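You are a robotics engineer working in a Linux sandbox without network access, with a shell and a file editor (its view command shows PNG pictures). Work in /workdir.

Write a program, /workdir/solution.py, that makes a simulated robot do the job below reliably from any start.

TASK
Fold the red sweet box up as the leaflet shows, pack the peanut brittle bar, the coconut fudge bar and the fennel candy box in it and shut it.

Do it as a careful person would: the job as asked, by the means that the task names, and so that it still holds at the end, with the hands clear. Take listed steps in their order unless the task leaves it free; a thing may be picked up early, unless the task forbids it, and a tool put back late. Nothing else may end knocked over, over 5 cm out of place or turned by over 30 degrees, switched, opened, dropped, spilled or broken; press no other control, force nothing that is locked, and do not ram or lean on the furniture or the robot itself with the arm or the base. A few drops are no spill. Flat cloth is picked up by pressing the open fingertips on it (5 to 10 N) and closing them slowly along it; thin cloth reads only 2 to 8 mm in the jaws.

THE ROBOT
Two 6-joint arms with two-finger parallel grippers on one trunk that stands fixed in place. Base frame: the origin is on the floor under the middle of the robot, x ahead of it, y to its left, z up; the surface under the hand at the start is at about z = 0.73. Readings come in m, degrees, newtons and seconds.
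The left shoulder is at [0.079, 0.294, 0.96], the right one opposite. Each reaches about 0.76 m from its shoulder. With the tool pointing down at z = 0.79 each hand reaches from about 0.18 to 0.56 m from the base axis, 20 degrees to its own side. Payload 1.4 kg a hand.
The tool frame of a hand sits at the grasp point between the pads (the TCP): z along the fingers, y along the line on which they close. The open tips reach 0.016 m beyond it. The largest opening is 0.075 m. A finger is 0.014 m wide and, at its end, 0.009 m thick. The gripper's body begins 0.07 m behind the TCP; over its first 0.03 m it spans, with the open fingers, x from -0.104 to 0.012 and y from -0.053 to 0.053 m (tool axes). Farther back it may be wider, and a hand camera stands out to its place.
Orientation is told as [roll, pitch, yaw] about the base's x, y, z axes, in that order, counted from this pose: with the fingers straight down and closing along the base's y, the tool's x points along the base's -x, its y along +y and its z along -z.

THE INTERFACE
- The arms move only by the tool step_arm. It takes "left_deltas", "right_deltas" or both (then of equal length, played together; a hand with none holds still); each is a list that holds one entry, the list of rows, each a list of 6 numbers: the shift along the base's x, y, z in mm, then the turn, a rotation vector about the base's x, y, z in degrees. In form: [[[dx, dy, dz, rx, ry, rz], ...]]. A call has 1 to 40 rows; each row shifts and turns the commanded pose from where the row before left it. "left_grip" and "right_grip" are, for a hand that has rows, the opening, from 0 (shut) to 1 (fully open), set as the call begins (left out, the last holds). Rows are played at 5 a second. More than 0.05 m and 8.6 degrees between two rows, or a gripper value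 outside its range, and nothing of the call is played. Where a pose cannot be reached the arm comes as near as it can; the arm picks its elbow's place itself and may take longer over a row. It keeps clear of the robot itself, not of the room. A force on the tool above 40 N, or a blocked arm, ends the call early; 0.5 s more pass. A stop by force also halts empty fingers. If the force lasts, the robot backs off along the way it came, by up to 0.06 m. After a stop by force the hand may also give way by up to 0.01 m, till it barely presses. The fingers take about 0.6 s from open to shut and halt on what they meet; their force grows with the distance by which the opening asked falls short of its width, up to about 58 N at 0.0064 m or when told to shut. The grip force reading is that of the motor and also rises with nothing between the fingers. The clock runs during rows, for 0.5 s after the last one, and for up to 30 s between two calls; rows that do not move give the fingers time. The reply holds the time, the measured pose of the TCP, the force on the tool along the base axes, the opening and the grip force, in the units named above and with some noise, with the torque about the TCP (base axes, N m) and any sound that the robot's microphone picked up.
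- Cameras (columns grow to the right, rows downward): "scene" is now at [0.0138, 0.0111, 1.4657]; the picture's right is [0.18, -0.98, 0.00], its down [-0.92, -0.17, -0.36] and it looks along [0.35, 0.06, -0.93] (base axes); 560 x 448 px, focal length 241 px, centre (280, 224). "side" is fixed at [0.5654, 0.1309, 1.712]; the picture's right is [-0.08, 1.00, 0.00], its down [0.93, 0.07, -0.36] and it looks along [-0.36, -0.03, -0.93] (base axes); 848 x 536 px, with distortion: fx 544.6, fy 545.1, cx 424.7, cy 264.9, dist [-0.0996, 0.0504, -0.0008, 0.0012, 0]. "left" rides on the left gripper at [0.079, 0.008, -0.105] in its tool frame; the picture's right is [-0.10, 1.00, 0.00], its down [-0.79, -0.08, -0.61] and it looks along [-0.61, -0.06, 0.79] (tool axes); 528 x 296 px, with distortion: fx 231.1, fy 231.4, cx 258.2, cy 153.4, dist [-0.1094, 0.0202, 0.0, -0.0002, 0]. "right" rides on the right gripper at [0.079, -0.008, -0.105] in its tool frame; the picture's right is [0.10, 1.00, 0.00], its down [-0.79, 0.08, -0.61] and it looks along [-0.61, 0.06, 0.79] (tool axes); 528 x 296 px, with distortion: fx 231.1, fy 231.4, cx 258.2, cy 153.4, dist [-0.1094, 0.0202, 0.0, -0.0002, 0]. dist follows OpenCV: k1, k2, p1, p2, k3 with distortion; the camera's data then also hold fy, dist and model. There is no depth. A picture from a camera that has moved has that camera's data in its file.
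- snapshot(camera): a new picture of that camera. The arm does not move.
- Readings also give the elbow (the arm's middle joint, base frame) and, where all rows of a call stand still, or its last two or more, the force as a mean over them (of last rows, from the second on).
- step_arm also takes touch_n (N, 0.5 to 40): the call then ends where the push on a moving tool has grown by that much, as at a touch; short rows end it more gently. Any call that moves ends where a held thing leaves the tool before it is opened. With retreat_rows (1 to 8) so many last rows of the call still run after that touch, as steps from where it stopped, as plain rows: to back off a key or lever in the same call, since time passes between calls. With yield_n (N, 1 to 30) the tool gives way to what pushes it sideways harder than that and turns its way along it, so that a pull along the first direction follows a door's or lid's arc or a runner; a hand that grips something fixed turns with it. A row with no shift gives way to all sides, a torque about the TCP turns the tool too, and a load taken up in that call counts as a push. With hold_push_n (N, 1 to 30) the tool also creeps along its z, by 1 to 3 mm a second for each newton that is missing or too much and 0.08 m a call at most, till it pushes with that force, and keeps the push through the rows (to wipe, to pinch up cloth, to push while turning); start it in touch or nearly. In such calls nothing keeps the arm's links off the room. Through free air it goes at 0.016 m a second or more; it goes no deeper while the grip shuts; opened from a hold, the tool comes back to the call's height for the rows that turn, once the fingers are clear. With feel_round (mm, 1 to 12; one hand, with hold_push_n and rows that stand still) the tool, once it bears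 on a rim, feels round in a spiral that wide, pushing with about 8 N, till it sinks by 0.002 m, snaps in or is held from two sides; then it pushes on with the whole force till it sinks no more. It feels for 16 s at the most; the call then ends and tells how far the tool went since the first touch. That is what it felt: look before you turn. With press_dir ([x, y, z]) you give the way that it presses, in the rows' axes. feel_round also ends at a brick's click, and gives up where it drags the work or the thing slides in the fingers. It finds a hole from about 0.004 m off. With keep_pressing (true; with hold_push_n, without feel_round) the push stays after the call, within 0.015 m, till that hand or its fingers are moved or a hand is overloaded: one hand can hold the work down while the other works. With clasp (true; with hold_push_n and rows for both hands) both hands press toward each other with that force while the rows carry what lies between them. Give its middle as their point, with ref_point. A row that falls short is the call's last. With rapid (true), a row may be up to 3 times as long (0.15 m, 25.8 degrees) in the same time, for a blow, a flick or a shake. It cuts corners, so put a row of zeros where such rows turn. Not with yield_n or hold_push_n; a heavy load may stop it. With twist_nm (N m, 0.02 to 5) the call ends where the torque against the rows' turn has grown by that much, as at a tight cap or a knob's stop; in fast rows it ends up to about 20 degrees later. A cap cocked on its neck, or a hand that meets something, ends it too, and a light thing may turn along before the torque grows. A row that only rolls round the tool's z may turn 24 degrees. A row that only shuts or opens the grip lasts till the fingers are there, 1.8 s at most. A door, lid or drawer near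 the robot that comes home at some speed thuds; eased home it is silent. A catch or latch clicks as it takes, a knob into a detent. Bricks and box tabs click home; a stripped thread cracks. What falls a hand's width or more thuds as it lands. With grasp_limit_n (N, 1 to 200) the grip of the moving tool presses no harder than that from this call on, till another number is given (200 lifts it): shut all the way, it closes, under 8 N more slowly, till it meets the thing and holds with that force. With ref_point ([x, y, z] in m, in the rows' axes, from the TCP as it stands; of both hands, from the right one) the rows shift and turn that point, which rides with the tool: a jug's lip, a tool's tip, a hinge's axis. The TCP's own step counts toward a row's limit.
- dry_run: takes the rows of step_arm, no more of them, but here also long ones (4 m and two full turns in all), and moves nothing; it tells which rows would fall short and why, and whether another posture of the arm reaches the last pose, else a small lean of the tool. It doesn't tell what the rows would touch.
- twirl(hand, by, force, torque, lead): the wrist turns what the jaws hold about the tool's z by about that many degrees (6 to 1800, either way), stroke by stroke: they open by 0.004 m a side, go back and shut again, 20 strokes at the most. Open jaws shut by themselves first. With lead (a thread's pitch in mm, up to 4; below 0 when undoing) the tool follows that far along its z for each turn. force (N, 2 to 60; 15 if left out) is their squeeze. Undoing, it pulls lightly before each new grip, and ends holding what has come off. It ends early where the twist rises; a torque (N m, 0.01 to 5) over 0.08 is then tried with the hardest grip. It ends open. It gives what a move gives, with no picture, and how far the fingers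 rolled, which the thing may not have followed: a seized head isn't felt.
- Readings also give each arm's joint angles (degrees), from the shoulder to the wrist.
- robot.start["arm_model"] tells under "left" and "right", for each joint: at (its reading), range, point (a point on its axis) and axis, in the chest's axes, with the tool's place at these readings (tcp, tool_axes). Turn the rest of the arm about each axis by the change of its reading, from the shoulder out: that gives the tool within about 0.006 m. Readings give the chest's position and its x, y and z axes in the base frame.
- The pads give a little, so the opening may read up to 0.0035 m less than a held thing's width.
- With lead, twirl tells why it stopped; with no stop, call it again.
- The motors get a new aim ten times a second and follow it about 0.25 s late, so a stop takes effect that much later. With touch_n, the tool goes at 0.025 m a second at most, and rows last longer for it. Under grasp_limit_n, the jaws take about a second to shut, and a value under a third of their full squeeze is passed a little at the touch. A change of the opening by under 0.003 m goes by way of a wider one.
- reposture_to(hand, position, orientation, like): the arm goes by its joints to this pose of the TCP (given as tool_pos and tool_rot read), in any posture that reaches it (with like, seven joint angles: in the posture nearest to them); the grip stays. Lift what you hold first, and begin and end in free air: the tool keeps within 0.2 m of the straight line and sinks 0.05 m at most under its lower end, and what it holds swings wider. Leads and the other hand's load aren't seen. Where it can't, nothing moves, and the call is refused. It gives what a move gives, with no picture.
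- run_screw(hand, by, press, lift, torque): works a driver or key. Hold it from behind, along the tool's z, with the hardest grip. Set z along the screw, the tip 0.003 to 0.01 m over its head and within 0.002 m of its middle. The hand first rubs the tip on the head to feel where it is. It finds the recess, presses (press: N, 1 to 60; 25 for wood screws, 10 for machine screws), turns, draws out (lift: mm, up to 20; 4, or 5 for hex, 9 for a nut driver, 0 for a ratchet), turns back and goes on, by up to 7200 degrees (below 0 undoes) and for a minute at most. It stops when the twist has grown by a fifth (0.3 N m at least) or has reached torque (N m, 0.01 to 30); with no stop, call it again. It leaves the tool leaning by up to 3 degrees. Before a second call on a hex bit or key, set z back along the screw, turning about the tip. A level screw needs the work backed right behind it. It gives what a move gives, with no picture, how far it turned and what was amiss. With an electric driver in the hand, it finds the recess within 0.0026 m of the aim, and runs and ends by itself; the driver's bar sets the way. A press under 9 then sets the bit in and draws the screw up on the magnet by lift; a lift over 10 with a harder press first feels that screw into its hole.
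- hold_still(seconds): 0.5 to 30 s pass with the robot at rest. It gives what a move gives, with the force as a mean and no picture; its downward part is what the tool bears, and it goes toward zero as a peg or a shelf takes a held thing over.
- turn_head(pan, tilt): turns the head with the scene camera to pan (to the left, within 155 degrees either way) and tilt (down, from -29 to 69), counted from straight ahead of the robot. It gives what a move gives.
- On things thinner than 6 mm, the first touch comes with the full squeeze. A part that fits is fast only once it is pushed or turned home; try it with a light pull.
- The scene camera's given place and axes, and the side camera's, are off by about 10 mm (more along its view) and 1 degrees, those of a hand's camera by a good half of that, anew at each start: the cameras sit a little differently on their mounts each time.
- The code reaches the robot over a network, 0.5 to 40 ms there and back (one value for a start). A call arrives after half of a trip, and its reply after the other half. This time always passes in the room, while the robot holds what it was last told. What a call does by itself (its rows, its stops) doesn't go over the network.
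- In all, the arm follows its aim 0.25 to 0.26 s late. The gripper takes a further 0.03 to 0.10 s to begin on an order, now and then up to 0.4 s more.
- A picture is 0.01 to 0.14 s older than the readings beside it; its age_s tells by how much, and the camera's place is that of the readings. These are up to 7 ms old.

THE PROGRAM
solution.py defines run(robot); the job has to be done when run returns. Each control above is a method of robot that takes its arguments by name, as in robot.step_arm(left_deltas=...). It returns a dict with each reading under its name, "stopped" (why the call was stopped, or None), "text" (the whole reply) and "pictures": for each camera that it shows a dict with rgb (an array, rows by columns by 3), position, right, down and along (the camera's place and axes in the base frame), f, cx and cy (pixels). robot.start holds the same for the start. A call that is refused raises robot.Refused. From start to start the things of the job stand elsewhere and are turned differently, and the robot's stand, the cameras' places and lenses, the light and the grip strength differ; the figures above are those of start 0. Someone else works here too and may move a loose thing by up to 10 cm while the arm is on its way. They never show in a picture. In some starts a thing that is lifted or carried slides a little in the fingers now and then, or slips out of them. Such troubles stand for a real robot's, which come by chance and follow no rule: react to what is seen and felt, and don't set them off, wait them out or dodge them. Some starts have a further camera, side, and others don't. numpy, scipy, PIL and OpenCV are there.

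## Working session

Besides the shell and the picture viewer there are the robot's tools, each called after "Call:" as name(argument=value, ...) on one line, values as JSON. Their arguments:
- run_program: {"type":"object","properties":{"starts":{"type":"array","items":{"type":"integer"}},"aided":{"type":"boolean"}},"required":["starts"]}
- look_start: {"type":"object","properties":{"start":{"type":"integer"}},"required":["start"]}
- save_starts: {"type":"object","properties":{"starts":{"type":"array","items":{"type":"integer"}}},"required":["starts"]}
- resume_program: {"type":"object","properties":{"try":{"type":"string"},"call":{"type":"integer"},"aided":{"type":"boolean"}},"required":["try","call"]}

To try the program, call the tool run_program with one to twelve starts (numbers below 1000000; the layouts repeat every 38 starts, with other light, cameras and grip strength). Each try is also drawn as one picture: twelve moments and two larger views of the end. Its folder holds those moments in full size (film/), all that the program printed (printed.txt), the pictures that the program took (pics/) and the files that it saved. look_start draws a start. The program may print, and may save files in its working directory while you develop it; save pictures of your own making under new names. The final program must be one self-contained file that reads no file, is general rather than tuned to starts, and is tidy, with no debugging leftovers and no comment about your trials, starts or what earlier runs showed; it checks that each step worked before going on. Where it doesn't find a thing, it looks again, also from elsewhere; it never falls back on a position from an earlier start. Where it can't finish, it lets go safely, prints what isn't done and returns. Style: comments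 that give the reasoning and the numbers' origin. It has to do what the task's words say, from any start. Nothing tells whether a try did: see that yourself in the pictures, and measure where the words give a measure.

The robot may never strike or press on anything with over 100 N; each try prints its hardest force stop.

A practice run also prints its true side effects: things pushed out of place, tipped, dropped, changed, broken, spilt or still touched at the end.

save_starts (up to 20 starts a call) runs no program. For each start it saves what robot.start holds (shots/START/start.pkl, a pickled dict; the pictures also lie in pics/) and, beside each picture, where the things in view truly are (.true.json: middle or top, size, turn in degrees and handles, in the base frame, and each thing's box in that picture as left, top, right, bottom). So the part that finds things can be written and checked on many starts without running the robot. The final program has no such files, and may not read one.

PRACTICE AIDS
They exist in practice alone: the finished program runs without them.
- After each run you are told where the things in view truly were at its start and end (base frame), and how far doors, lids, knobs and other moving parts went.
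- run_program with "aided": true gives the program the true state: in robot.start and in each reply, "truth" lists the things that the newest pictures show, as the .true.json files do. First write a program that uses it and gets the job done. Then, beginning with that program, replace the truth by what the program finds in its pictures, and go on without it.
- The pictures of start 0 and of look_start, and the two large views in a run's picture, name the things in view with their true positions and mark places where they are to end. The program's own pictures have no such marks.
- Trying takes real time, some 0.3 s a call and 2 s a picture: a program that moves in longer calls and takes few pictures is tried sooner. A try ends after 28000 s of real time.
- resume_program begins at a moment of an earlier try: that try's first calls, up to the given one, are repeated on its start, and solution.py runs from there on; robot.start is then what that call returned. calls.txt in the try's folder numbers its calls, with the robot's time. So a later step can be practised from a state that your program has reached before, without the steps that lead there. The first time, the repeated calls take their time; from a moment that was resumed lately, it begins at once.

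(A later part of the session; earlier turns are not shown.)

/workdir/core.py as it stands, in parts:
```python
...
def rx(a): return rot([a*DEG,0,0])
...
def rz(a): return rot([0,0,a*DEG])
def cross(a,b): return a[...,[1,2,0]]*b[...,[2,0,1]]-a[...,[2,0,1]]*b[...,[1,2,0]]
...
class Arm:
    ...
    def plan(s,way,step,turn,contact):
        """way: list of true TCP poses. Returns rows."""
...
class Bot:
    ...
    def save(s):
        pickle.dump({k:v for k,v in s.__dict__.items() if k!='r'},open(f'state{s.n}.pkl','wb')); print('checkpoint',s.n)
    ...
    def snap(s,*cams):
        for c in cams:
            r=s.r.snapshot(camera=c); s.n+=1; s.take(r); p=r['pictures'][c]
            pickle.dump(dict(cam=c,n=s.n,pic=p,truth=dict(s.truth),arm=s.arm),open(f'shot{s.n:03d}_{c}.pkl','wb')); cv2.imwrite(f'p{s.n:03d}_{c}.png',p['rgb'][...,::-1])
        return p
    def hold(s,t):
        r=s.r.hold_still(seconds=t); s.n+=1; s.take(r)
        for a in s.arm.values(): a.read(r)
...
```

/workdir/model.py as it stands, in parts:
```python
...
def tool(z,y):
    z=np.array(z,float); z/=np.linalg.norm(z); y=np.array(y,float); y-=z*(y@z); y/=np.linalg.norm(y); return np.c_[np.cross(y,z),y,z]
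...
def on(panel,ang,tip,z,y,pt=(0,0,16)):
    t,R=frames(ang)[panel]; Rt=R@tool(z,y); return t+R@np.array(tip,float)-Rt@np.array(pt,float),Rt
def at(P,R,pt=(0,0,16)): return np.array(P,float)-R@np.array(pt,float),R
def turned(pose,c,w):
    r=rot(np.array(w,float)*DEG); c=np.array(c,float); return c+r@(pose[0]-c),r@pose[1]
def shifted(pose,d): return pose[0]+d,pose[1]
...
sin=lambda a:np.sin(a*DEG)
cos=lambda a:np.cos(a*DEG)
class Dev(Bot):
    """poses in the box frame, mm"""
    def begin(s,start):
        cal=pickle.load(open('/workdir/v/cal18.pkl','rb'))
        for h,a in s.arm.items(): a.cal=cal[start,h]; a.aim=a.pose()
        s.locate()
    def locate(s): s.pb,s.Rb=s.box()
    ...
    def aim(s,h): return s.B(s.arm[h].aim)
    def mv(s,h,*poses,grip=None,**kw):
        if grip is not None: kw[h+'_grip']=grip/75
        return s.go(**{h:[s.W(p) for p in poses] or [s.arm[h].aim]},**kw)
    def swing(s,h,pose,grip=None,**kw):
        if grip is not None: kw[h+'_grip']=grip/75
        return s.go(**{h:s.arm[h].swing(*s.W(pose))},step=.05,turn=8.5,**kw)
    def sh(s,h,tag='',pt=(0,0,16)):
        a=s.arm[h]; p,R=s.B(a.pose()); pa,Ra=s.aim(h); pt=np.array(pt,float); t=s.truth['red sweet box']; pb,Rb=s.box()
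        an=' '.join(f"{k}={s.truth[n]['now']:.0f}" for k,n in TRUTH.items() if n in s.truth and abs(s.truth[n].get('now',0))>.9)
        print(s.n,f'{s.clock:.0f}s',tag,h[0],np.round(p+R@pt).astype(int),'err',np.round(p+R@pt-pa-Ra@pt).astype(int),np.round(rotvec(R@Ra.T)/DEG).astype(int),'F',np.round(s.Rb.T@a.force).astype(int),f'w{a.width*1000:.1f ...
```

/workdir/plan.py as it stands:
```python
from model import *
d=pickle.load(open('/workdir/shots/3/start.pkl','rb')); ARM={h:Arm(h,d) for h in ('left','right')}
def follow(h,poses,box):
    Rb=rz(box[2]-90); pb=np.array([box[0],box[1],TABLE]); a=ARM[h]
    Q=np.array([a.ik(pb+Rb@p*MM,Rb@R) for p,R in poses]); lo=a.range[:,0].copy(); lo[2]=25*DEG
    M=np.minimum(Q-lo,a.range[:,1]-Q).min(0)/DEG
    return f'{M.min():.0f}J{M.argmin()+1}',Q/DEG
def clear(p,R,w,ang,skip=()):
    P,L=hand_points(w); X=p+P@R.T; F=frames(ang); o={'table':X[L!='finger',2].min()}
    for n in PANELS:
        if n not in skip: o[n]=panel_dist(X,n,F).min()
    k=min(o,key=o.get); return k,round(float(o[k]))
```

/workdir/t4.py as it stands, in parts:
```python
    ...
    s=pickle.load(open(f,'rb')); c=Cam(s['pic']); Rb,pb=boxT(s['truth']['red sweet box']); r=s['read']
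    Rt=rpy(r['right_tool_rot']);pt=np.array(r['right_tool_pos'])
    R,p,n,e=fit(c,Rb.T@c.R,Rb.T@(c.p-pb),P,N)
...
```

```bash
cd /workdir && head -30 runs/020_start3/printed.txt | cut -c1-330
```

```text
3 5s press r [ 1 -2  3] err [ 1 -2 15] [-1  0  0] F [ 3 -2  9] w75.0/0  | box [0 0 1] 0.0 0
4 9s dragged r [-30  12   5] err [-30  12  17] [3 6 1] F [-8  1  5] w74.8/0  | box [-25   1   1] 35.7 0
5 11s up r [ 0  0 39] err [ 0  0 -1] [0 0 0] F [ 1 -1 -2] w74.9/0  | box [-24   1   1] 35.4 0
7 16s over r [  36 -130   13] err [ 1 -2  5] [0 0 0] F [-1 -2  6] w74.8/0  | box [0 0 1] 0.0 0
8 17s A down r [  36 -130   12] err [ 1 -2 16] [0 0 0] F [ 2 -4 17] w74.4/0  | box [0 0 1] 0.0 0
9 19s B down r [  35 -130    7] err [ 0 -2 32] [-1 -2 -1] F [ 2 -6 34] w74.2/0  | box [0 0 1] 0.0 0
10 25s shut r [  33 -116    4] err [-2 12 29] [ 3 -1 -2] F [ 3 -5 30] w40.2/7  | box [0 0 2] 0.0 0
checkpoint 10
NOTE 11 {'stops so far': '1, the hardest at 40 N', 'stopped in row 6 (right hand)': 'the force on the tool passed its limit at 40 N (the readings are from after the stop); the commanded pose is now the measured one'}
STOPPED 11 stopped in row 6 (right hand): the force on the tool passed its limit at 40 N (the readings are from after the stop); the commanded pose is now the measured one
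11 28s tilt 15 r [ 32 -35  -2] err [0 0 0] [0 0 0] F [1 1 4] w0.3/0  | box [-1 -4  2] -0.2 0
NOTE 12 {'stops so far': '1, the hardest at 40 N'}
12 31s tilt 30 r [ 33 -36  -9] err [-2 25 20] [ 4  1 -1] F [ 2  1 12] w0.3/0  | box [-1 -4  1] -0.2 0
NOTE 13 {'stops so far': '1, the hardest at 40 N'}
13 33s tilt 45 r [ 31 -59 -13] err [-4  3 16] [ 0  1 -2] F [ 1 -2  7] w0.3/0  | box [  0 -21   2] -2.0 0
   ik right 11.8 [ 22.  78.  57.  88.  54. -71.]
   ik right 40.0 [ 21.  81.  52.  88.  53. -72.]
NOTE 14 {'stops so far': '2, the hardest at 55 N', 'stopped in row 5 (right hand)': 'the force on the tool passed its limit at 55 N (the readings are from after the stop); the commanded pose is now the measured one'}
STOPPED 14 stopped in row 5 (right hand): the force on the tool passed its limit at 55 N (the readings are from after the stop); the commanded pose is now the measured one
   OFF 14 right [  8.  -6. -42.] 7.4 [-0.8  9.2 -8.8  2.3  0.6 -9.4]
14 34s tilt 55 r [ 22 -43 -13] err [0 0 0] [0 0 0] F [-3  8 -1] w0.3/0  | box [-11  -8   1] -2.1 0
NOTE 17 {'stops so far': '3, the hardest at 55 N', 'stopped in row 3 (right hand)': 'the force on the tool passed its limit at 49 N (the readings are from after the stop); the commanded pose is now the measured one'}
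STOPPED 17 stopped in row 3 (right hand): the force on the tool passed its limit at 49 N (the readings are from after the stop); the commanded pose is now the measured one
   OFF 17 right [ 13. -11. -30.] 9.9 [-0.3  5.  -5.5  0.7  4.  -9.5]
17 39s open r [  9 -74  38] err [0 0 0] [0 0 0] F [-2  5  1] w69.1/0  | box [-15  -3   2] -2.7 0
   ik right 3.6 [ 22.  65.  64.  88.  48. -54.]
   ik right 15.5 [ 22.  63.  64.  88.  48. -54.]
   ik right 29.0 [ 22.  61.  63.  88.  48. -54.]
   ik right 44.5 [ 22.  59.  62.  88.  48. -54.]
   ik right 62.6 [ 22.  58.  60.  88.  48. -54.]
```

View /workdir/runs/020_start3/film.png

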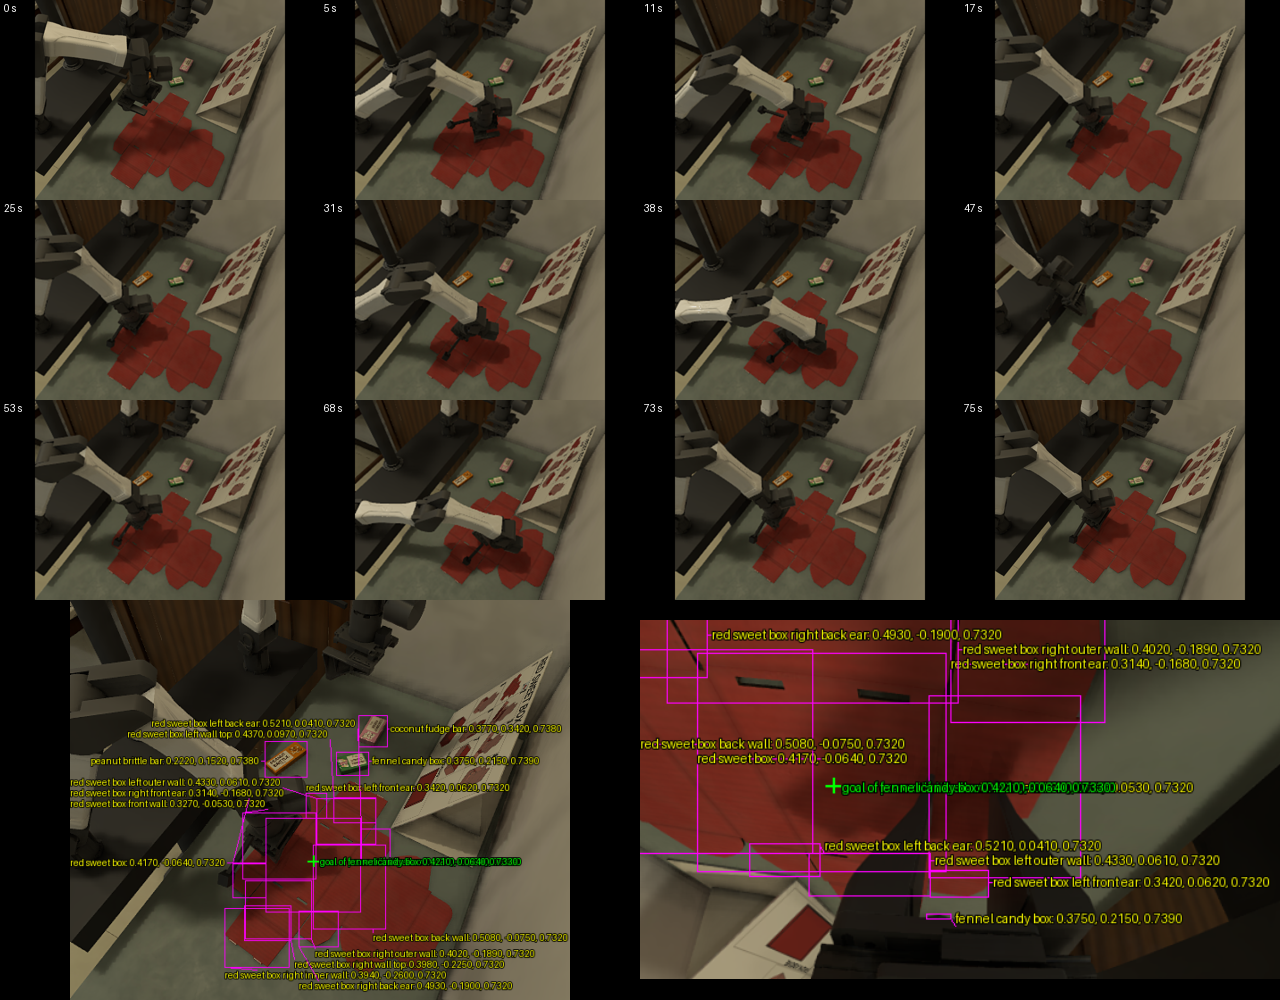

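```bash
cd /workdir
cat > t17.py <<'E'
from plan import *
for box in ((.414,-.085,-4),):
    print(box)
    for ph in (0,15,30,40):
      for X in (35,70):
        R=tool((-sin(ph),0,-cos(ph)),(0,-1,0)); p0=at((X,-52,3),R,(0,-37.5,16))
        st=lambda T:[turned(p0,(0,-52,3),(-t,0,0)) for t in range(0,T+1,5)]
        pin=lambda a,b=0:turned(on('front',{'front':a},(X,-81,1.5),(-sin(ph),cos(ph),0),(0,0,-1)),(0,59,1.5),(-b,0,0))
        print(' pitch',ph,'straddle',[follow('right',st(T),box)[0] for T in (35,45,55)],'pinch',follow('right',[pin(a) for a in (68,90)],box)[0])
E
python3 t17.py
cat > solution.py <<'E'
import sys; sys.path.insert(0,'/workdir')
from model import *
def run(robot):
    b=Dev(robot); b.begin(3); h='right'
    ph=30; R=tool((-sin(ph),0,-cos(ph)),(0,-1,0)); A=(4,37.5,16); X=55
    b.swing(h,at((X,-128,30),rx(6)@R,A)); b.mv(h,at((X,-128,8),rx(6)@R,A),step=.006); b.sh(h,'over',A)
    b.mv(h,at((X,-128,-4),rx(6)@R,A),step=.004,contact=True); b.sh(h,'A down',A)
    b.mv(h,at((X,-128,-22),rx(3)@R,A),step=.006,contact=True); b.sh(h,'B down',A)
    b.mv(h,grip=0,grasp_limit_n=10,wait=5,contact=True); b.sh(h,'shut',A); b.save()
    w=b.arm[h].width*1000; Bf=(4,-w/2-9,16); p,Rr=b.aim(h); c=p+Rr@Bf
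    for t in (15,30,45):
        b.mv(h,*[turned((p,Rr),c,(-u,0,0)) for u in np.linspace(t-15+5,t,3)],turn=3,step=.006,contact=True); b.sh(h,f'tilt {t}',Bf)
    b.snap('side'); b.hold(3)
    b.mv(h,grip=75,wait=3,contact=True); b.sh(h,'open')
    b.mv(h,shifted(b.aim(h),(0,0,30)),shifted(b.aim(h),(0,0,100)),step=.02); b.sh(h,'up'); b.locate(); b.save()
    ph=20; X=35
    pin=lambda a,r=22:on('front',{'front':a},(X,-59-r,1.5),(-sin(ph),cos(ph),0),(0,0,-1))
    b.swing(h,shifted(pin(68,30),(0,-14,50)),grip=65); b.mv(h,shifted(pin(68,24),(0,-14,0)),step=.012); b.sh(h,'round')
    b.mv(h,pin(68,24),grip=0,grasp_limit_n=50,step=.004,wait=4); b.sh(h,'pinched')
    b.mv(h,pin(80,26),pin(90,26)); b.sh(h,'upright')
    b.pb=np.array([.39,-.11,.73]); b.Rb=rz(-130)
    b.mv(h,pin(90,26),step=.008,turn=3); b.sh(h,'carried'); b.save()
    for a in (120,145):
        b.mv(h,*[shifted(pin(u,24),(0,0,-a/12)) for u in np.linspace(a-20,a,5)],turn=5,contact=True); b.sh(h,f'fold {a}')
    b.snap('side'); b.hold(10); b.sh(h,'held')
    b.mv(h,*[shifted(pin(u,24),(0,0,-3)) for u in np.linspace(140,87,11)],turn=5,contact=True); b.sh(h,'back'); b.save()
    b.mv(h,grip=30,wait=3,contact=True); b.sh(h,'open')
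E
```

```text
(0.414, -0.085, -4)
 pitch 0 straddle ['10J4', '-7J4', '-82J3'] pinch 48J3
 pitch 0 straddle ['13J4', '-3J4', '-23J4'] pinch 41J3
 pitch 15 straddle ['21J4', '4J4', '-16J4'] pinch 35J3
 pitch 15 straddle ['21J4', '5J4', '-13J4'] pinch 29J3
 pitch 30 straddle ['31J4', '14J4', '-4J4'] pinch 25J3
 pitch 30 straddle ['29J4', '13J4', '-4J4'] pinch 21J3
 pitch 40 straddle ['34J3', '21J4', '4J4'] pinch 21J3
 pitch 40 straddle ['33J3', '17J4', '1J4'] pinch 18J3
```

Call:
run_program(starts=[3], aided=true)

```text
start 3: the program ran to its end; ended at 55 s after 23 calls; force stops 1, the hardest at 41 N; side effects: none; picture: runs/021_start3/film.png
truly, at the start (base frame, m): red sweet box middle [0.414, -0.085, 0.731], turned -94.0 degrees; peanut brittle bar middle [0.222, 0.152, 0.738], turned 72.0 degrees; red sweet box inside top [0.418, -0.085, 0.733], turned -94.0 degrees; coconut fudge bar middle [0.377, 0.342, 0.738], turned -89.0 degrees; fennel candy box middle [0.375, 0.215, 0.739], turned -135.0 degrees; red sweet box front wall middle [0.323, -0.079, 0.731], turned to 0.0 degrees (shut 90.0, open 0.0); red sweet box right front ear middle [0.316, -0.195, 0.731], turned to -0.0 degrees (shut 90.0, open 0.0); red sweet box left front ear middle [0.332, 0.037, 0.731], turned to -0.0 degrees (shut 90.0, open 0.0); red sweet box right outer wall middle [0.405, -0.211, 0.731], turned to -0.0 degrees (shut 90.0, open 0.0); red sweet box left outer wall middle [0.422, 0.041, 0.731], turned to -0.0 degrees (shut 90.0, open 0.0); red sweet box right wall top middle [0.403, -0.246, 0.731], turned to 0.0 degrees (shut 90.0, open 0.0); red sweet box back wall middle [0.505, -0.091, 0.731], turned to -0.0 degrees (shut 90.0, open 0.0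); red sweet box left wall top middle [0.425, 0.077, 0.731], turned to 0.0 degrees (shut 90.0, open 0.0); red sweet box right inner wall middle [0.4, -0.282, 0.731], turned to 0.0 degrees (shut 90.0, open 0.0); red sweet box right back ear middle [0.496, -0.207, 0.731], turned to 0.0 degrees (shut 90.0, open 0.0); red sweet box left back ear middle [0.512, 0.025, 0.731], turned to 0.0 degrees (shut 90.0, open 0.0)
truly, at the end (base frame, m): red sweet box middle [0.417, -0.084, 0.732], turned -94.0 degrees; peanut brittle bar middle [0.222, 0.152, 0.738], turned 72.0 degrees; red sweet box inside top [0.421, -0.085, 0.733], turned -94.0 degrees; coconut fudge bar middle [0.377, 0.342, 0.738], turned -89.0 degrees; fennel candy box middle [0.375, 0.215, 0.739], turned -135.0 degrees; red sweet box front wall middle [0.326, -0.078, 0.732], turned to 0.0 degrees (shut 90.0, open 0.0); red sweet box right front ear middle [0.32, -0.194, 0.732], turned to 0.1 degrees (shut 90.0, open 0.0); red sweet box left front ear middle [0.335, 0.037, 0.732], turned to 0.0 degrees (shut 90.0, open 0.0); red sweet box right outer wall middle [0.409, -0.21, 0.732], turned to 0.0 degrees (shut 90.0, open 0.0); red sweet box right wall top middle [0.407, -0.246, 0.732], turned to -0.0 degrees (shut 90.0, open 0.0); red sweet box left outer wall middle [0.426, 0.041, 0.732], turned to 0.0 degrees (shut 90.0, open 0.0); red sweet box back wall middle [0.509, -0.091, 0.732], turned to -0.0 degrees (shut 90.0, open 0.0); red sweet box right inner wall middle [0.404, -0.281, 0.732], turned to -0.0 degrees (shut 90.0, open 0.0); red sweet box left wall top middle [0.428, 0.077, 0.732], turned to -0.0 degrees (shut 90.0, open 0.0); red sweet box right back ear middle [0.5, -0.206, 0.732], turned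 to 0.0 degrees (shut 90.0, open 0.0); red sweet box left back ear middle [0.515, 0.026, 0.732], turned to 0.0 degrees (shut 90.0, open 0.0)
truly, parts that move: red sweet box front wall turns from 90 (shut) to 0 (open) degrees: 0 at the start, -0.2 to 0.1 on the way, 0 at the end; red sweet box right front ear turns from 90 (shut) to 0 (open) degrees: -0 at the start, -0 to 0.1 on the way, 0.1 at the end; red sweet box left front ear turns from 90 (shut) to 0 (open) degrees: -0 at the start, -0 to -0 on the way, 0 at the end; red sweet box right outer wall turns from 90 (shut) to 0 (open) degrees: -0 at the start, -0 to -0 on the way, 0 at the end; red sweet box left outer wall turns from 90 (shut) to 0 (open) degrees: -0 at the start, -0 to 0.1 on the way, 0 at the end; red sweet box right wall top turns from 90 (shut) to 0 (open) degrees: 0 at the start, 0 to 0 on the way, -0 at the end; red sweet box back wall turns from 90 (shut) to 0 (open) degrees: -0 at the start, -0 to -0 on the way, -0 at the end; red sweet box left wall top turns from 90 (shut) to 0 (open) degrees: 0 at the start, 0 to 0 on the way, -0 at the end
after the stop); the commanded pose is now the measured one'}
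STOPPED 5 stopped in row 1 (right hand): the force on the tool passed its limit at 41 N (the readings are from after the stop); the commanded pose is now the measured one
5 9s shut r [  56 -130    1] err [0 0 0] [0 0 0] F [ 2 -3  7] w74.6/0  | box [-1  0  2] -0.2 0
checkpoint 5
NOTE 6 {'stops so far': '1, the hardest at 41 N'}
6 11s tilt 15 r [ 58 -45   2] err [ 0  0 -1] [0 0 0] F [ 1 -5  6] w74.8/0  | box [-1  0  2] -0.2 0
NOTE 7 {'stops so far': '1, the hardest at 41 N'}
7 13s tilt 30 r [ 58 -46   2] err [ 0  0 -1] [0 0 0] F [ 1 -4  2] w74.8/0  | box [-1  0  2] -0.2 0
NOTE 8 {'stops so far': '1, the hardest at 41 N'}
8 15s tilt 45 r [ 57 -46   2] err [-1  0 -1] [0 0 0] F [ 1 -6  4] w74.8/0  | box [-1  0  2] -0.2 0
NOTE 11 {'stops so far': '1, the hardest at 41 N'}
11 20s open r [ 53 -78  35] err [ 0  0 -1] [0 0 0] F [ 0 -4  2] w74.8/0  | box [-1  0  2] -0.2 0
NOTE 12 {'stops so far': '1, the hardest at 41 N'}
12 21s up r [ 54 -78 131] err [ 0  0 -5] [-1  0  0] F [ 0  0 -1] w74.9/0  | box [-1  0  2] -0.0 0
checkpoint 12
NOTE 13 {'stops so far': '1, the hardest at 41 N'}
NOTE 14 {'stops so far': '1, the hardest at 41 N'}
14 27s round r [ 37 -86  19] err [ 2 -4 -5] [-1 -1  0] F [ 0 -1  7] w64.6/0  | box [0 0 2] 0.0 0
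NOTE 15 {'stops so far': '1, the hardest at 41 N'}
15 29s pinched r [ 36 -70  17] err [ 1 -2 -7] [-1 -1  0] F [ 1 -1  1] w0.3/46  | box [0 3 2] -0.2 0
NOTE 16 {'stops so far': '1, the hardest at 41 N'}
16 31s upright r [ 36 -61  21] err [ 1 -2 -6] [ 0 -1  1] F [ 1 -3  0] w0.3/46  | box [0 3 2] -0.2 0
NOTE 17 {'stops so far': '1, the hardest at 41 N'}
17 34s carried r [ 36 -60  23] err [ 1 -1 -4] [0 0 0] F [-1  2 -1] w0.3/46  | box [-37   4   2] 35.9 0
checkpoint 17
NOTE 18 {'stops so far': '1, the hardest at 41 N'}
18 36s fold 120 r [ 36 -49   8] err [ 1 -2 -4] [0 0 1] F [ 2 -4  2] w0.3/46  | box [-37   4   2] 35.9 0
NOTE 19 {'stops so far': '1, the hardest at 41 N'}
19 38s fold 145 r [ 37 -46   9] err [ 2 -7  6] [-3 -1  0] F [ 2 -4  5] w0.3/46  | box [-37   4   1] 35.9 0
21 49s held r [ 37 -46   9] err [ 2 -6  6] [-3 -1  0] F [ 2 -3  5] w0.3/46  | box [-37   4   2] 35.9 0
NOTE 22 {'stops so far': '1, the hardest at 41 N'}
22 54s back r [ 37 -61  17] err [ 2 -1 -5] [0 0 0] F [-3  1 -1] w0.3/45  | box [-37   4   2] 36.1 0
checkpoint 22
NOTE 23 {'stops so far': '1, the hardest at 41 N'}
23 55s open r [ 37 -62  17] err [ 2 -2 -5] [0 0 0] F [-2  1 -1] w30.1/0  | box [-37   4   2] 36.1 0
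```

```bash
cd /workdir && head -5 runs/021_start3/printed.txt | cut -c1-250; cat runs/021_start3/calls.txt | head -8 | cut -c1-300; grep -h "shut\|down\|press" runs/014_start6/printed.txt runs/015_start3/printed.txt runs/018_start3/printed.txt | cut -c1-200 | head -20; head -30 runs/014_start6/printed.txt | cut -c1-200
```

```text
2 6s over r [  56 -128    7] err [ 1  0 -1] [0 0 0] F [ 1 -1  1] w75.0/0  | box [0 0 1] 0.0 0
3 7s A down r [  57 -130    1] err [ 2 -2  5] [-1  0  0] F [ 5 -1 15] w75.0/0  | box [0 0 1] 0.0 0
4 8s B down r [  58 -132   -2] err [ 3 -4 20] [-2  1 -1] F [ 11 -11  36] w75.0/0  | box [0 0 1] 0.0 0
NOTE 5 {'stops so far': '1, the hardest at 41 N', 'stopped in row 1 (right hand)': 'the force on the tool passed its limit at 41 N (the readings are from after the stop); the commanded pose is now the measured one'}
STOPPED 5 stopped in row 1 (right hand): the force on the tool passed its limit at 41 N (the readings are from after the stop); the commanded pose is now the measured one
1 4.3 s step_arm
2 5.7 s step_arm
3 7.1 s step_arm
4 8.4 s step_arm
5 9.2 s step_arm
6 11.0 s step_arm
7 12.8 s step_arm
8 14.6 s step_arm
5  r at [229.2  -1.2   0.3] err [ 1.9 -1.  27.7] [-0.6 -1.  -0.1] F [ 1. -3. 19.] w 74.6  box [0.402, -0.125, 0.731] -92.0 0
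5  r at [149.2  -1.    3.1] err [ 1.9 -1.  27.7] [-0.6 -1.  -0.1] F [ 1. -3. 19.] w 74.6  box [0.402, -0.125, 0.731] -92.0 0
6  r at [228.5  -1.    0.3] err [ 2.2 -0.8 27.7] [-0.6 -1.  -0.1] F [ 0. -1. 19.] w 72.9  box [0.402, -0.125, 0.731] -92.0 0
8.4
checkpoint 6
7 0 r at [228.6  -1.    1.1] err [ 3.  -0.8 26.9] [-0.6  1.2 -0.1] F [ 4.  0. 19.] w 72.9 rwt=1 box [0.402, -0.125, 0.731] -92.0 0
7.6 [-0.1, 1.0, -0.1]
8 3 r at [228.4  -0.9   6.5] err [ 2.8 -0.6 27.7] [-0.6  0.4 -0.2] F [ 2.  1. 14.] w 72.8 riw=2 rwt=3 box [0.402, -0.125, 0.731] -92.0 0
6.7 [-0.1, 2.9, 2.5]
9 6 r at [228.2  -1.3  10.4] err [ 2.9 -1.  27.5] [-0.8  0.3 -0.3] F [ 4. -6. 12.] w 72.7 riw=4 rwt=4 box [0.402, -0.125, 0.731] -92.0 0
5.8 [-0.1, 4.5, 4.4]
10 10 r at [227.4  -0.9  15.9] err [ 3.2 -0.6 27.6] [-0.9  0.3 -0.3] F [ 2. -4. 13.] w 72.3 riw=7 rwt=7 box [0.402, -0.125, 0.731] -92.0 0
8.1 [-0.1, 6.8, 7.1]
11 15 r at [225.3  -0.6  23. ] err [ 2.8 -0.2 27.9] [-1.1 -0.2 -0.4] F [ 1. -3. 16.] w 71.9 riw=10 rwt=10 box [0.402, -0.125, 0.731] -92.0 0
6.7 [-0.1, 9.9, 10.2]
12 20 r at [222.8  -0.7  29.9] err [ 2.8 -0.4 28.6] [-1.  -0.2 -0.4] F [ 0. -3. 17.] w 71.2 riw=14 rwt=13 box [0.402, -0.125, 0.731] -92.0 0
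8.3 [-0.1, 12.8, 13.5]
15 25 r at [218.6  -0.3  36.8] err [ 2.4 -0.3 29.2] [-0.9 -1.2 -0.1] F [ 1. -2. 15.] w 69.3 riw=19 rwt=15 box [0.402, -0.125, 0.731] -92.0 0
7.0 [-0.1, 14.7, 18.6]
16 30 r at [214.   -0.2  43.1] err [ 3.7 -0.3 30.1] [-1.1 -2.2  0.1] F [-1. -3. 15.] w 67.1 riw=26 rwt=14 box [0.402, -0.126, 0.732] -92.0 0
5.5 [-0.1, 14.3, 25.7]
17 35 r at [211.3  -2.4  46.9] err [ 7.6 -0.5 30.1] [-1.6 -3.1  0.9] F [ 2. -5. 13.] w 62.2 riw=32 rwt=13 box [0.401, -0.126, 0.732] -91.0 0
4.6 [-0.1, 13.3, 31.7]
18 40 r at [208.2  -0.8  49.1] err [11.1 -0.5 30. ] [-1.9 -4.3  1.6] F [ 1. -4. 11.] w 57.5 riw=40 rwt=9 box [0.4, -0.125, 0.732] -91.0 0
7.7 [-0.1, 8.6, 40.2]
21 45 r at [204.2  -0.4  51.5] err [12.8 -0.6 31.5] [-2.3 -5.4  2.2] F [ 2. -4. 11.] w 52.0 riw=48 rwt=5 box [0.4, -0.123, 0.732] -91.0 0
8.6 [-0.1, 5.0, 47.9]
NOTE 22 {'stopped in row 3 (right hand)': 'the held thing left the tool; the commanded pose is now the measured one'}
STOPPED 22 stopped in row 3 (right hand): the held thing left the tool; the commanded pose is now the measured one
22 50 r at [195.5  -1.7  44.2] err [0. 0. 0.] [0. 0. 0.] F [-3.  4. -2.] w 40.3 riw=20 rwt=-1 box [0.4, -0.124, 0.732] -91.0 0
```

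```bash
cd /workdir && cat > solution.py <<'E'
import sys; sys.path.insert(0,'/workdir')
from model import *
def run(robot):
    b=Dev(robot); b.begin(3); h='right'; log=[]; a=b.arm[h]
    def rec(r): log.append((a.q.copy(),a.qc.copy(),np.array(r[h+'_force']),np.array(r[h+'_torque'])))
    for P,z,y in (((55,-90),(-.5,0,-.87),(0,-1,0)),((0,0),(0,0,-1),(-1,0,0)),((150,-30),(0,.6,-.8),(-1,0,0)),((150,30),(.6,0,-.8),(0,-1,0)),((0,100),(-.4,.5,-.8),(-1,-1,0))):
        R=tool(z,y); rec(b.swing(h,at((*P,40),R),grip=0))
        for d in (10,0,-5,-10,-14,-5): rec(b.mv(h,at((*P,d),R),step=.008,contact=True,wait=2))
        for d in ((10,0),(-10,0),(0,10),(0,-10)): rec(b.mv(h,at((P[0]+d[0],P[1]+d[1],-8),R),step=.008,contact=True,wait=2))
        rec(b.mv(h,at((*P,60),R)))
    pickle.dump(log,open('log.pkl','wb'))
    r=robot.reposture_to(hand=h,position=[.3,-.25,.9],orientation=[0,0,0]); print(r['text'])
    r=robot.step_arm(right_deltas=[[[0,0,0,0,0,0]]*3]); print(r['right_tool_pos'],r['right_tool_rot'])
    r=robot.reposture_to(hand=h,position=[.3,-.25,.9],orientation=[0,0,0]); print(r['clock'],r['right_tool_pos'],r['right_tool_rot'])
    r=robot.dry_run(right_deltas=[[[0,100,0,0,0,0]]*5]); print(r)
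E
```

```text
(no output)
```

Call:
run_program(starts=[3], aided=true)

```text
start 3: the program ran to its end; ended at 98 s after 64 calls; force stops 0; side effects: none; picture: runs/022_start3/film.png
truly, at the start (base frame, m): red sweet box middle [0.414, -0.085, 0.731], turned -94.0 degrees; peanut brittle bar middle [0.222, 0.152, 0.738], turned 72.0 degrees; red sweet box inside top [0.418, -0.085, 0.733], turned -94.0 degrees; coconut fudge bar middle [0.377, 0.342, 0.738], turned -89.0 degrees; fennel candy box middle [0.375, 0.215, 0.739], turned -135.0 degrees; red sweet box front wall middle [0.323, -0.079, 0.731], turned to 0.0 degrees (shut 90.0, open 0.0); red sweet box right front ear middle [0.316, -0.195, 0.731], turned to -0.0 degrees (shut 90.0, open 0.0); red sweet box left front ear middle [0.332, 0.037, 0.731], turned to -0.0 degrees (shut 90.0, open 0.0); red sweet box right outer wall middle [0.405, -0.211, 0.731], turned to -0.0 degrees (shut 90.0, open 0.0); red sweet box left outer wall middle [0.422, 0.041, 0.731], turned to -0.0 degrees (shut 90.0, open 0.0); red sweet box right wall top middle [0.403, -0.246, 0.731], turned to 0.0 degrees (shut 90.0, open 0.0); red sweet box back wall middle [0.505, -0.091, 0.731], turned to -0.0 degrees (shut 90.0, open 0.0); red sweet box left wall top middle [0.425, 0.077, 0.731], turned to 0.0 degrees (shut 90.0, open 0.0); red sweet box right inner wall middle [0.4, -0.282, 0.731], turned to 0.0 degrees (shut 90.0, open 0.0); red sweet box right back ear middle [0.496, -0.207, 0.731], turned to 0.0 degrees (shut 90.0, open 0.0); red sweet box left back ear middle [0.512, 0.025, 0.731], turned to 0.0 degrees (shut 90.0, open 0.0)
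truly, at the end (base frame, m): red sweet box middle [0.443, -0.074, 0.732], turned -94.0 degrees; peanut brittle bar middle [0.222, 0.152, 0.738], turned 72.0 degrees; red sweet box inside top [0.447, -0.075, 0.733], turned -94.0 degrees; coconut fudge bar middle [0.377, 0.342, 0.738], turned -89.0 degrees; fennel candy box middle [0.375, 0.215, 0.739], turned -135.0 degrees; red sweet box right front ear middle [0.346, -0.184, 0.732], turned to 0.0 degrees (shut 90.0, open 0.0); red sweet box right inner wall middle [0.43, -0.271, 0.732], turned to -0.0 degrees (shut 90.0, open 0.0); red sweet box right wall top middle [0.433, -0.236, 0.732], turned to 0.9 degrees (shut 90.0, open 0.0); red sweet box right outer wall middle [0.435, -0.2, 0.732], turned to -0.0 degrees (shut 90.0, open 0.0); red sweet box front wall middle [0.352, -0.068, 0.732], turned to 0.1 degrees (shut 90.0, open 0.0); pointed lamp finial middle [0.265, -0.485, 0.762], turned -90.0 degrees; red sweet box right back ear middle [0.525, -0.196, 0.732], turned to 0.0 degrees (shut 90.0, open 0.0); short lamp stem middle [0.38, -0.485, 0.777], turned -90.0 degrees; red sweet box left inner wall middle [0.456, 0.122, 0.732], turned to 0.0 degrees (shut 90.0, open 0.0); red sweet box back wall middle [0.535, -0.08, 0.732], turned to -0.0 degrees (shut 90.0, open 0.0); red sweet box left front ear middle [0.361, 0.048, 0.732], turned to 0.0 degrees (shut 90.0, open 0.0)
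truly, parts that move: red sweet box front wall turns from 90 (shut) to 0 (open) degrees: 0 at the start, 0 to 0.1 on the way, 0.1 at the end; red sweet box right front ear turns from 90 (shut) to 0 (open) degrees: -0 at the start, -0 to 0.1 on the way, 0 at the end; red sweet box left front ear turns from 90 (shut) to 0 (open) degrees: -0 at the start, -0 to -0 on the way, 0 at the end; red sweet box right outer wall turns from 90 (shut) to 0 (open) degrees: -0 at the start, -0.1 to -0 on the way, -0 at the end; red sweet box left outer wall turns from 90 (shut) to 0 (open) degrees: -0 at the start, -0 to 0.1 on the way, -0 at the end; red sweet box right wall top turns from 90 (shut) to 0 (open) degrees: 0 at the start, 0 to 1.1 on the way, 0.9 at the end; red sweet box back wall turns from 90 (shut) to 0 (open) degrees: -0 at the start, -0.1 to -0 on the way, -0 at the end; red sweet box left wall top turns from 90 (shut) to 0 (open) degrees: 0 at the start, 0 to 0 on the way, 0 at the end
conut fudge bar', 'centre': [0.377, 0.342, 0.738], 'size': [0.09, 0.044, 0.017], 'yaw': -89.0, 'tilt': 0, 'foot_top_z': [0.73, 0.747]}, {'name': 'fennel candy box', 'centre': [0.375, 0.215, 0.739], 'size': [0.07, 0.046, 0.018], 'yaw': -135.0, 'tilt': 0, 'foot_top_z': [0.73, 0.748]}, {'name': 'red sweet box right front ear', 'centre': [0.346, -0.184, 0.732], 'handles': [[0.348, -0.205, 0.732]], 'moves': 'turns', 'axis': [-1.0, 0.07, 0.0], 'pivot': [0.345, -0.158, 0.732], 'now': 0.0, 'shut_open': [90.0, 0.0]}, {'name': 'red sweet box right inner wall', 'centre': [0.43, -0.271, 0.732], 'handles': [[0.429, -0.295, 0.733]], 'moves': 'turns', 'axis': [-1.0, 0.07, 0.0], 'pivot': [0.432, -0.239, 0.732], 'now': -0.0, 'shut_open': [90.0, 0.0]}, {'name': 'red sweet box right wall top', 'centre':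 [0.433, -0.236, 0.732], 'moves': 'turns', 'axis': [-1.0, 0.07, 0.0], 'pivot': [0.433, -0.232, 0.731], 'now': 0.9, 'shut_open': [90.0, 0.0]}, {'name': 'red sweet box right outer wall', 'centre': [0.435, -0.2, 0.732], 'moves': 'turns', 'axis': [-1.0, 0.07, 0.0], 'pivot': [0.437, -0.167, 0.732], 'now': -0.0, 'shut_open': [90.0, 0.0]}, {'name': 'red sweet box front wall', 'centre': [0.352, -0.068, 0.732], 'moves': 'turns', 'axis': [0.07, 1.0, 0.0], 'pivot': [0.384, -0.07, 0.732], 'now': 0.1, 'shut_open': [90.0, 0.0]}, {'name': 'pointed lamp finial', 'centre': [0.265, -0.485, 0.762], 'size': [0.032, 0.032, 0.064], 'yaw': -90.0, 'tilt': 0, 'foot_top_z': [0.73, 0.794]}, {'name': 'red sweet box right back ear', 'centre': [0.525, -0.196, 0.732], 'handles': [[0.52, -0.217, 0.732]], 'moves': 'turns', 'axis': [-1.0, 0.07, 0.0], 'pivot': [0.529, -0.17, 0.731], 'now': 0.0, 'shut_open': [90.0, 0.0]}, {'name': 'short lamp stem', 'centre': [0.38, -0.485, 0.777], 'size': [0.034, 0.034, 0.094], 'yaw': -90.0, 'tilt': 0, 'foot_top_z': [0.73, 0.824]}, {'name': 'red sweet box left inner wall', 'centre': [0.456, 0.122, 0.732], 'handles': [[0.458, 0.147, 0.732]], 'moves': 'turns', 'axis': [1.0, -0.07, 0.0], 'pivot': [0.454, 0.091, 0.732], 'now': 0.0, 'shut_open': [90.0, 0.0]}, {'name': 'red sweet box back wall', 'centre': [0.535, -0.08, 0.732], 'moves': 'turns', 'axis': [-0.07, -1.0, 0.0], 'pivot': [0.502, -0.078, 0.732], 'now': -0.0, 'shut_open': [90.0, 0.0]}, {'name': 'red sweet box left front ear', 'centre': [0.361, 0.048, 0.732], 'handles': [[0.366, 0.068, 0.732]], 'moves': 'turns', 'axis': [1.0, -0.07, 0.0], 'pivot': [0.357, 0.022, 0.732], 'now': 0.0, 'shut_open': [90.0, 0.0]}], 'pictures': {}}
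```

```bash
cd /workdir && cut -c1-700 runs/022_start3/printed.txt | grep -v "^truth" | tail -25; cat > t18.py <<'E'
from plan import *
L=pickle.load(open('runs/022_start3/log.pkl','rb')); a=ARM['right']; T=[];D=[]
for q,qc,F,M in L:
    p,R,A,P=a.fk(q); T.append(cross(A,p-P)@F+A@M); D.append(qc-q)
T=np.array(T);D=np.array(D)
for j in range(6):
    k=np.polyfit(D[:,j],T[:,j],1); print(j+1,k,np.std(T[:,j]-np.polyval(k,D[:,j])).round(3),np.abs(T[:,j]).max().round(2))
for i in range(12): print(L[i][2],D[i]/DEG,T[i])
E
python3 t18.py
```

```text
clock: 96.2
left_tool_pos: [0.3147, 0.238, 1.0011]
left_tool_rot: [-0.2, -0.3, -0.1]
left_force: [-0.2, -0.1, -0.5]
left_torque: [-0.02, -0.01, -0.04]
left_gripper_width: 0.0751
left_finger_force: 0.1
left_joint angles: [11.7, 7.0, 0.0, 92.3, 80.3, 89.8, 11.5]
left_elbow: [0.111, 0.2912, 1.2241]
right_tool_pos: [0.3009, -0.2483, 0.8981]
right_tool_rot: [0.2, 0.5, 0.7]
right_force: [4.4, 1.2, 0.2]
right_torque: [-0.01, -0.02, 0.05]
right_gripper_width: 0.0
right_finger_force: 45.9
right_joint angles: [10.2, 7.2, 0.0, 116.0, 57.2, 89.7, 9.5]
right_elbow: [0.1119, -0.2909, 1.2197]
chest position: [0.0, -0.0, 0.9598]
chest axes: [[1.0, -0.0001, 0.0], [0.0001, 1.0, 0.0], [0.0, 0.0, 1.0]]
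[0.3004, -0.2484, 0.8982] [0.2, 0.6, 0.7]
98.1 [0.3004, -0.2484, 0.8982] [0.2, 0.6, 0.7]
{'stopped': None, 'text': 'right hand would fall short: row 4, 5 (row 4: the arm would meet the other arm; short by 0.069 m and 0.0 degrees; no clear posture reaches the last pose from here)', 'right hand would fall short': 'row 4, 5 (row 4: the arm would meet the other arm; short by 0.069 m and 0.0 degrees; no clear posture reaches the last pose from here)', 'truth': [{'name': 'red sweet box', 'centre': [0.443, -0.074, 0.732], 'size': [0.186, 0.118, 0.003], 'yaw': -94.0, 'tilt': 0, 'foot_top_z': [0.73, 0.733]}, {'name': 'peanut brittle bar', 'centre': [0.222, 0.152, 0.738], 'size': [0.105, 0.042, 0.016], 'yaw': 72.0, 'tilt': 0, 'foot_top_z': [0.73, 0.746]}, {'name': 'red sweet box inside', 
1 [-67.94  -0.08] 0.307 1.95
2 [-55.35  -0.33] 0.755 6.34
3 [-81.    -0.12] 0.487 2.92
4 [-12.27   0.08] 0.59 1.62
5 [-12.64  -0.03] 0.177 0.8
6 [-12.75   0.01] 0.095 0.42
[ 3.8  2.2 -0.9] [-0.34 -0.53  0.25 -0.09 -0.66 -0.8 ] [-0.1  -0.39 -1.56 -0.88  0.07 -0.08]
[-0.2 -0.5  1.7] [ 0.16  0.56  0.32 -0.32 -0.31 -0.07] [-0.1  -0.36 -0.1   0.04  0.02  0.01]
[-0.9 -3.1 12.4] [ 0.34  2.19  0.4  -1.97 -0.29 -0.2 ] [-0.63 -2.9  -1.13  0.02 -0.06  0.06]
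[-3.3 -5.2 18.7] [ 0.39  3.24  0.52 -3.08 -0.3  -0.37] [-0.79 -3.98 -0.81  0.49 -0.08  0.15]
[-5.5 -7.  24.8] [ 0.52  4.22  0.6  -4.17 -0.05 -0.43] [-0.86 -5.17 -0.7   0.77 -0.29  0.21]
[-7.  -8.  30.6] [ 0.63  5.07  0.64 -5.11  0.16 -0.48] [-0.86 -6.34 -0.82  0.99 -0.52  0.3 ]
[-1.2 -5.3 10.8] [ 0.63  1.5   0.04 -2.12  0.15 -0.58] [-1.11 -2.22 -0.32  0.37  0.24  0.04]
[-2.4 -1.2 13.3] [-0.09  2.52  0.59 -2.11  2.26 -0.91] [ 0.05 -2.95 -0.94  0.15 -0.58  0.21]
[-5.6 -9.4 22. ] [ 1.18  3.76 -0.13 -4.9  -0.22 -0.79] [-1.45 -4.31  0.21  1.16  0.09  0.19]
[-7.  -4.1 18.3] [ 0.17  3.34 -0.55 -3.42  2.36 -1.92] [ 0.01 -3.43  0.5   1.19 -0.72  0.42]
[ 0.6 -4.5 12.9] [ 0.91  1.68  1.04 -1.47  0.57 -0.32] [-1.25 -3.16 -1.54 -0.24  0.18  0.02]
[ 1.6  2.1 -2.5] [-0.26 -0.43 -0.64  0.38 -0.42 -0.23] [ 0.25  0.31 -0.42 -0.47 -0.   -0.08]
```

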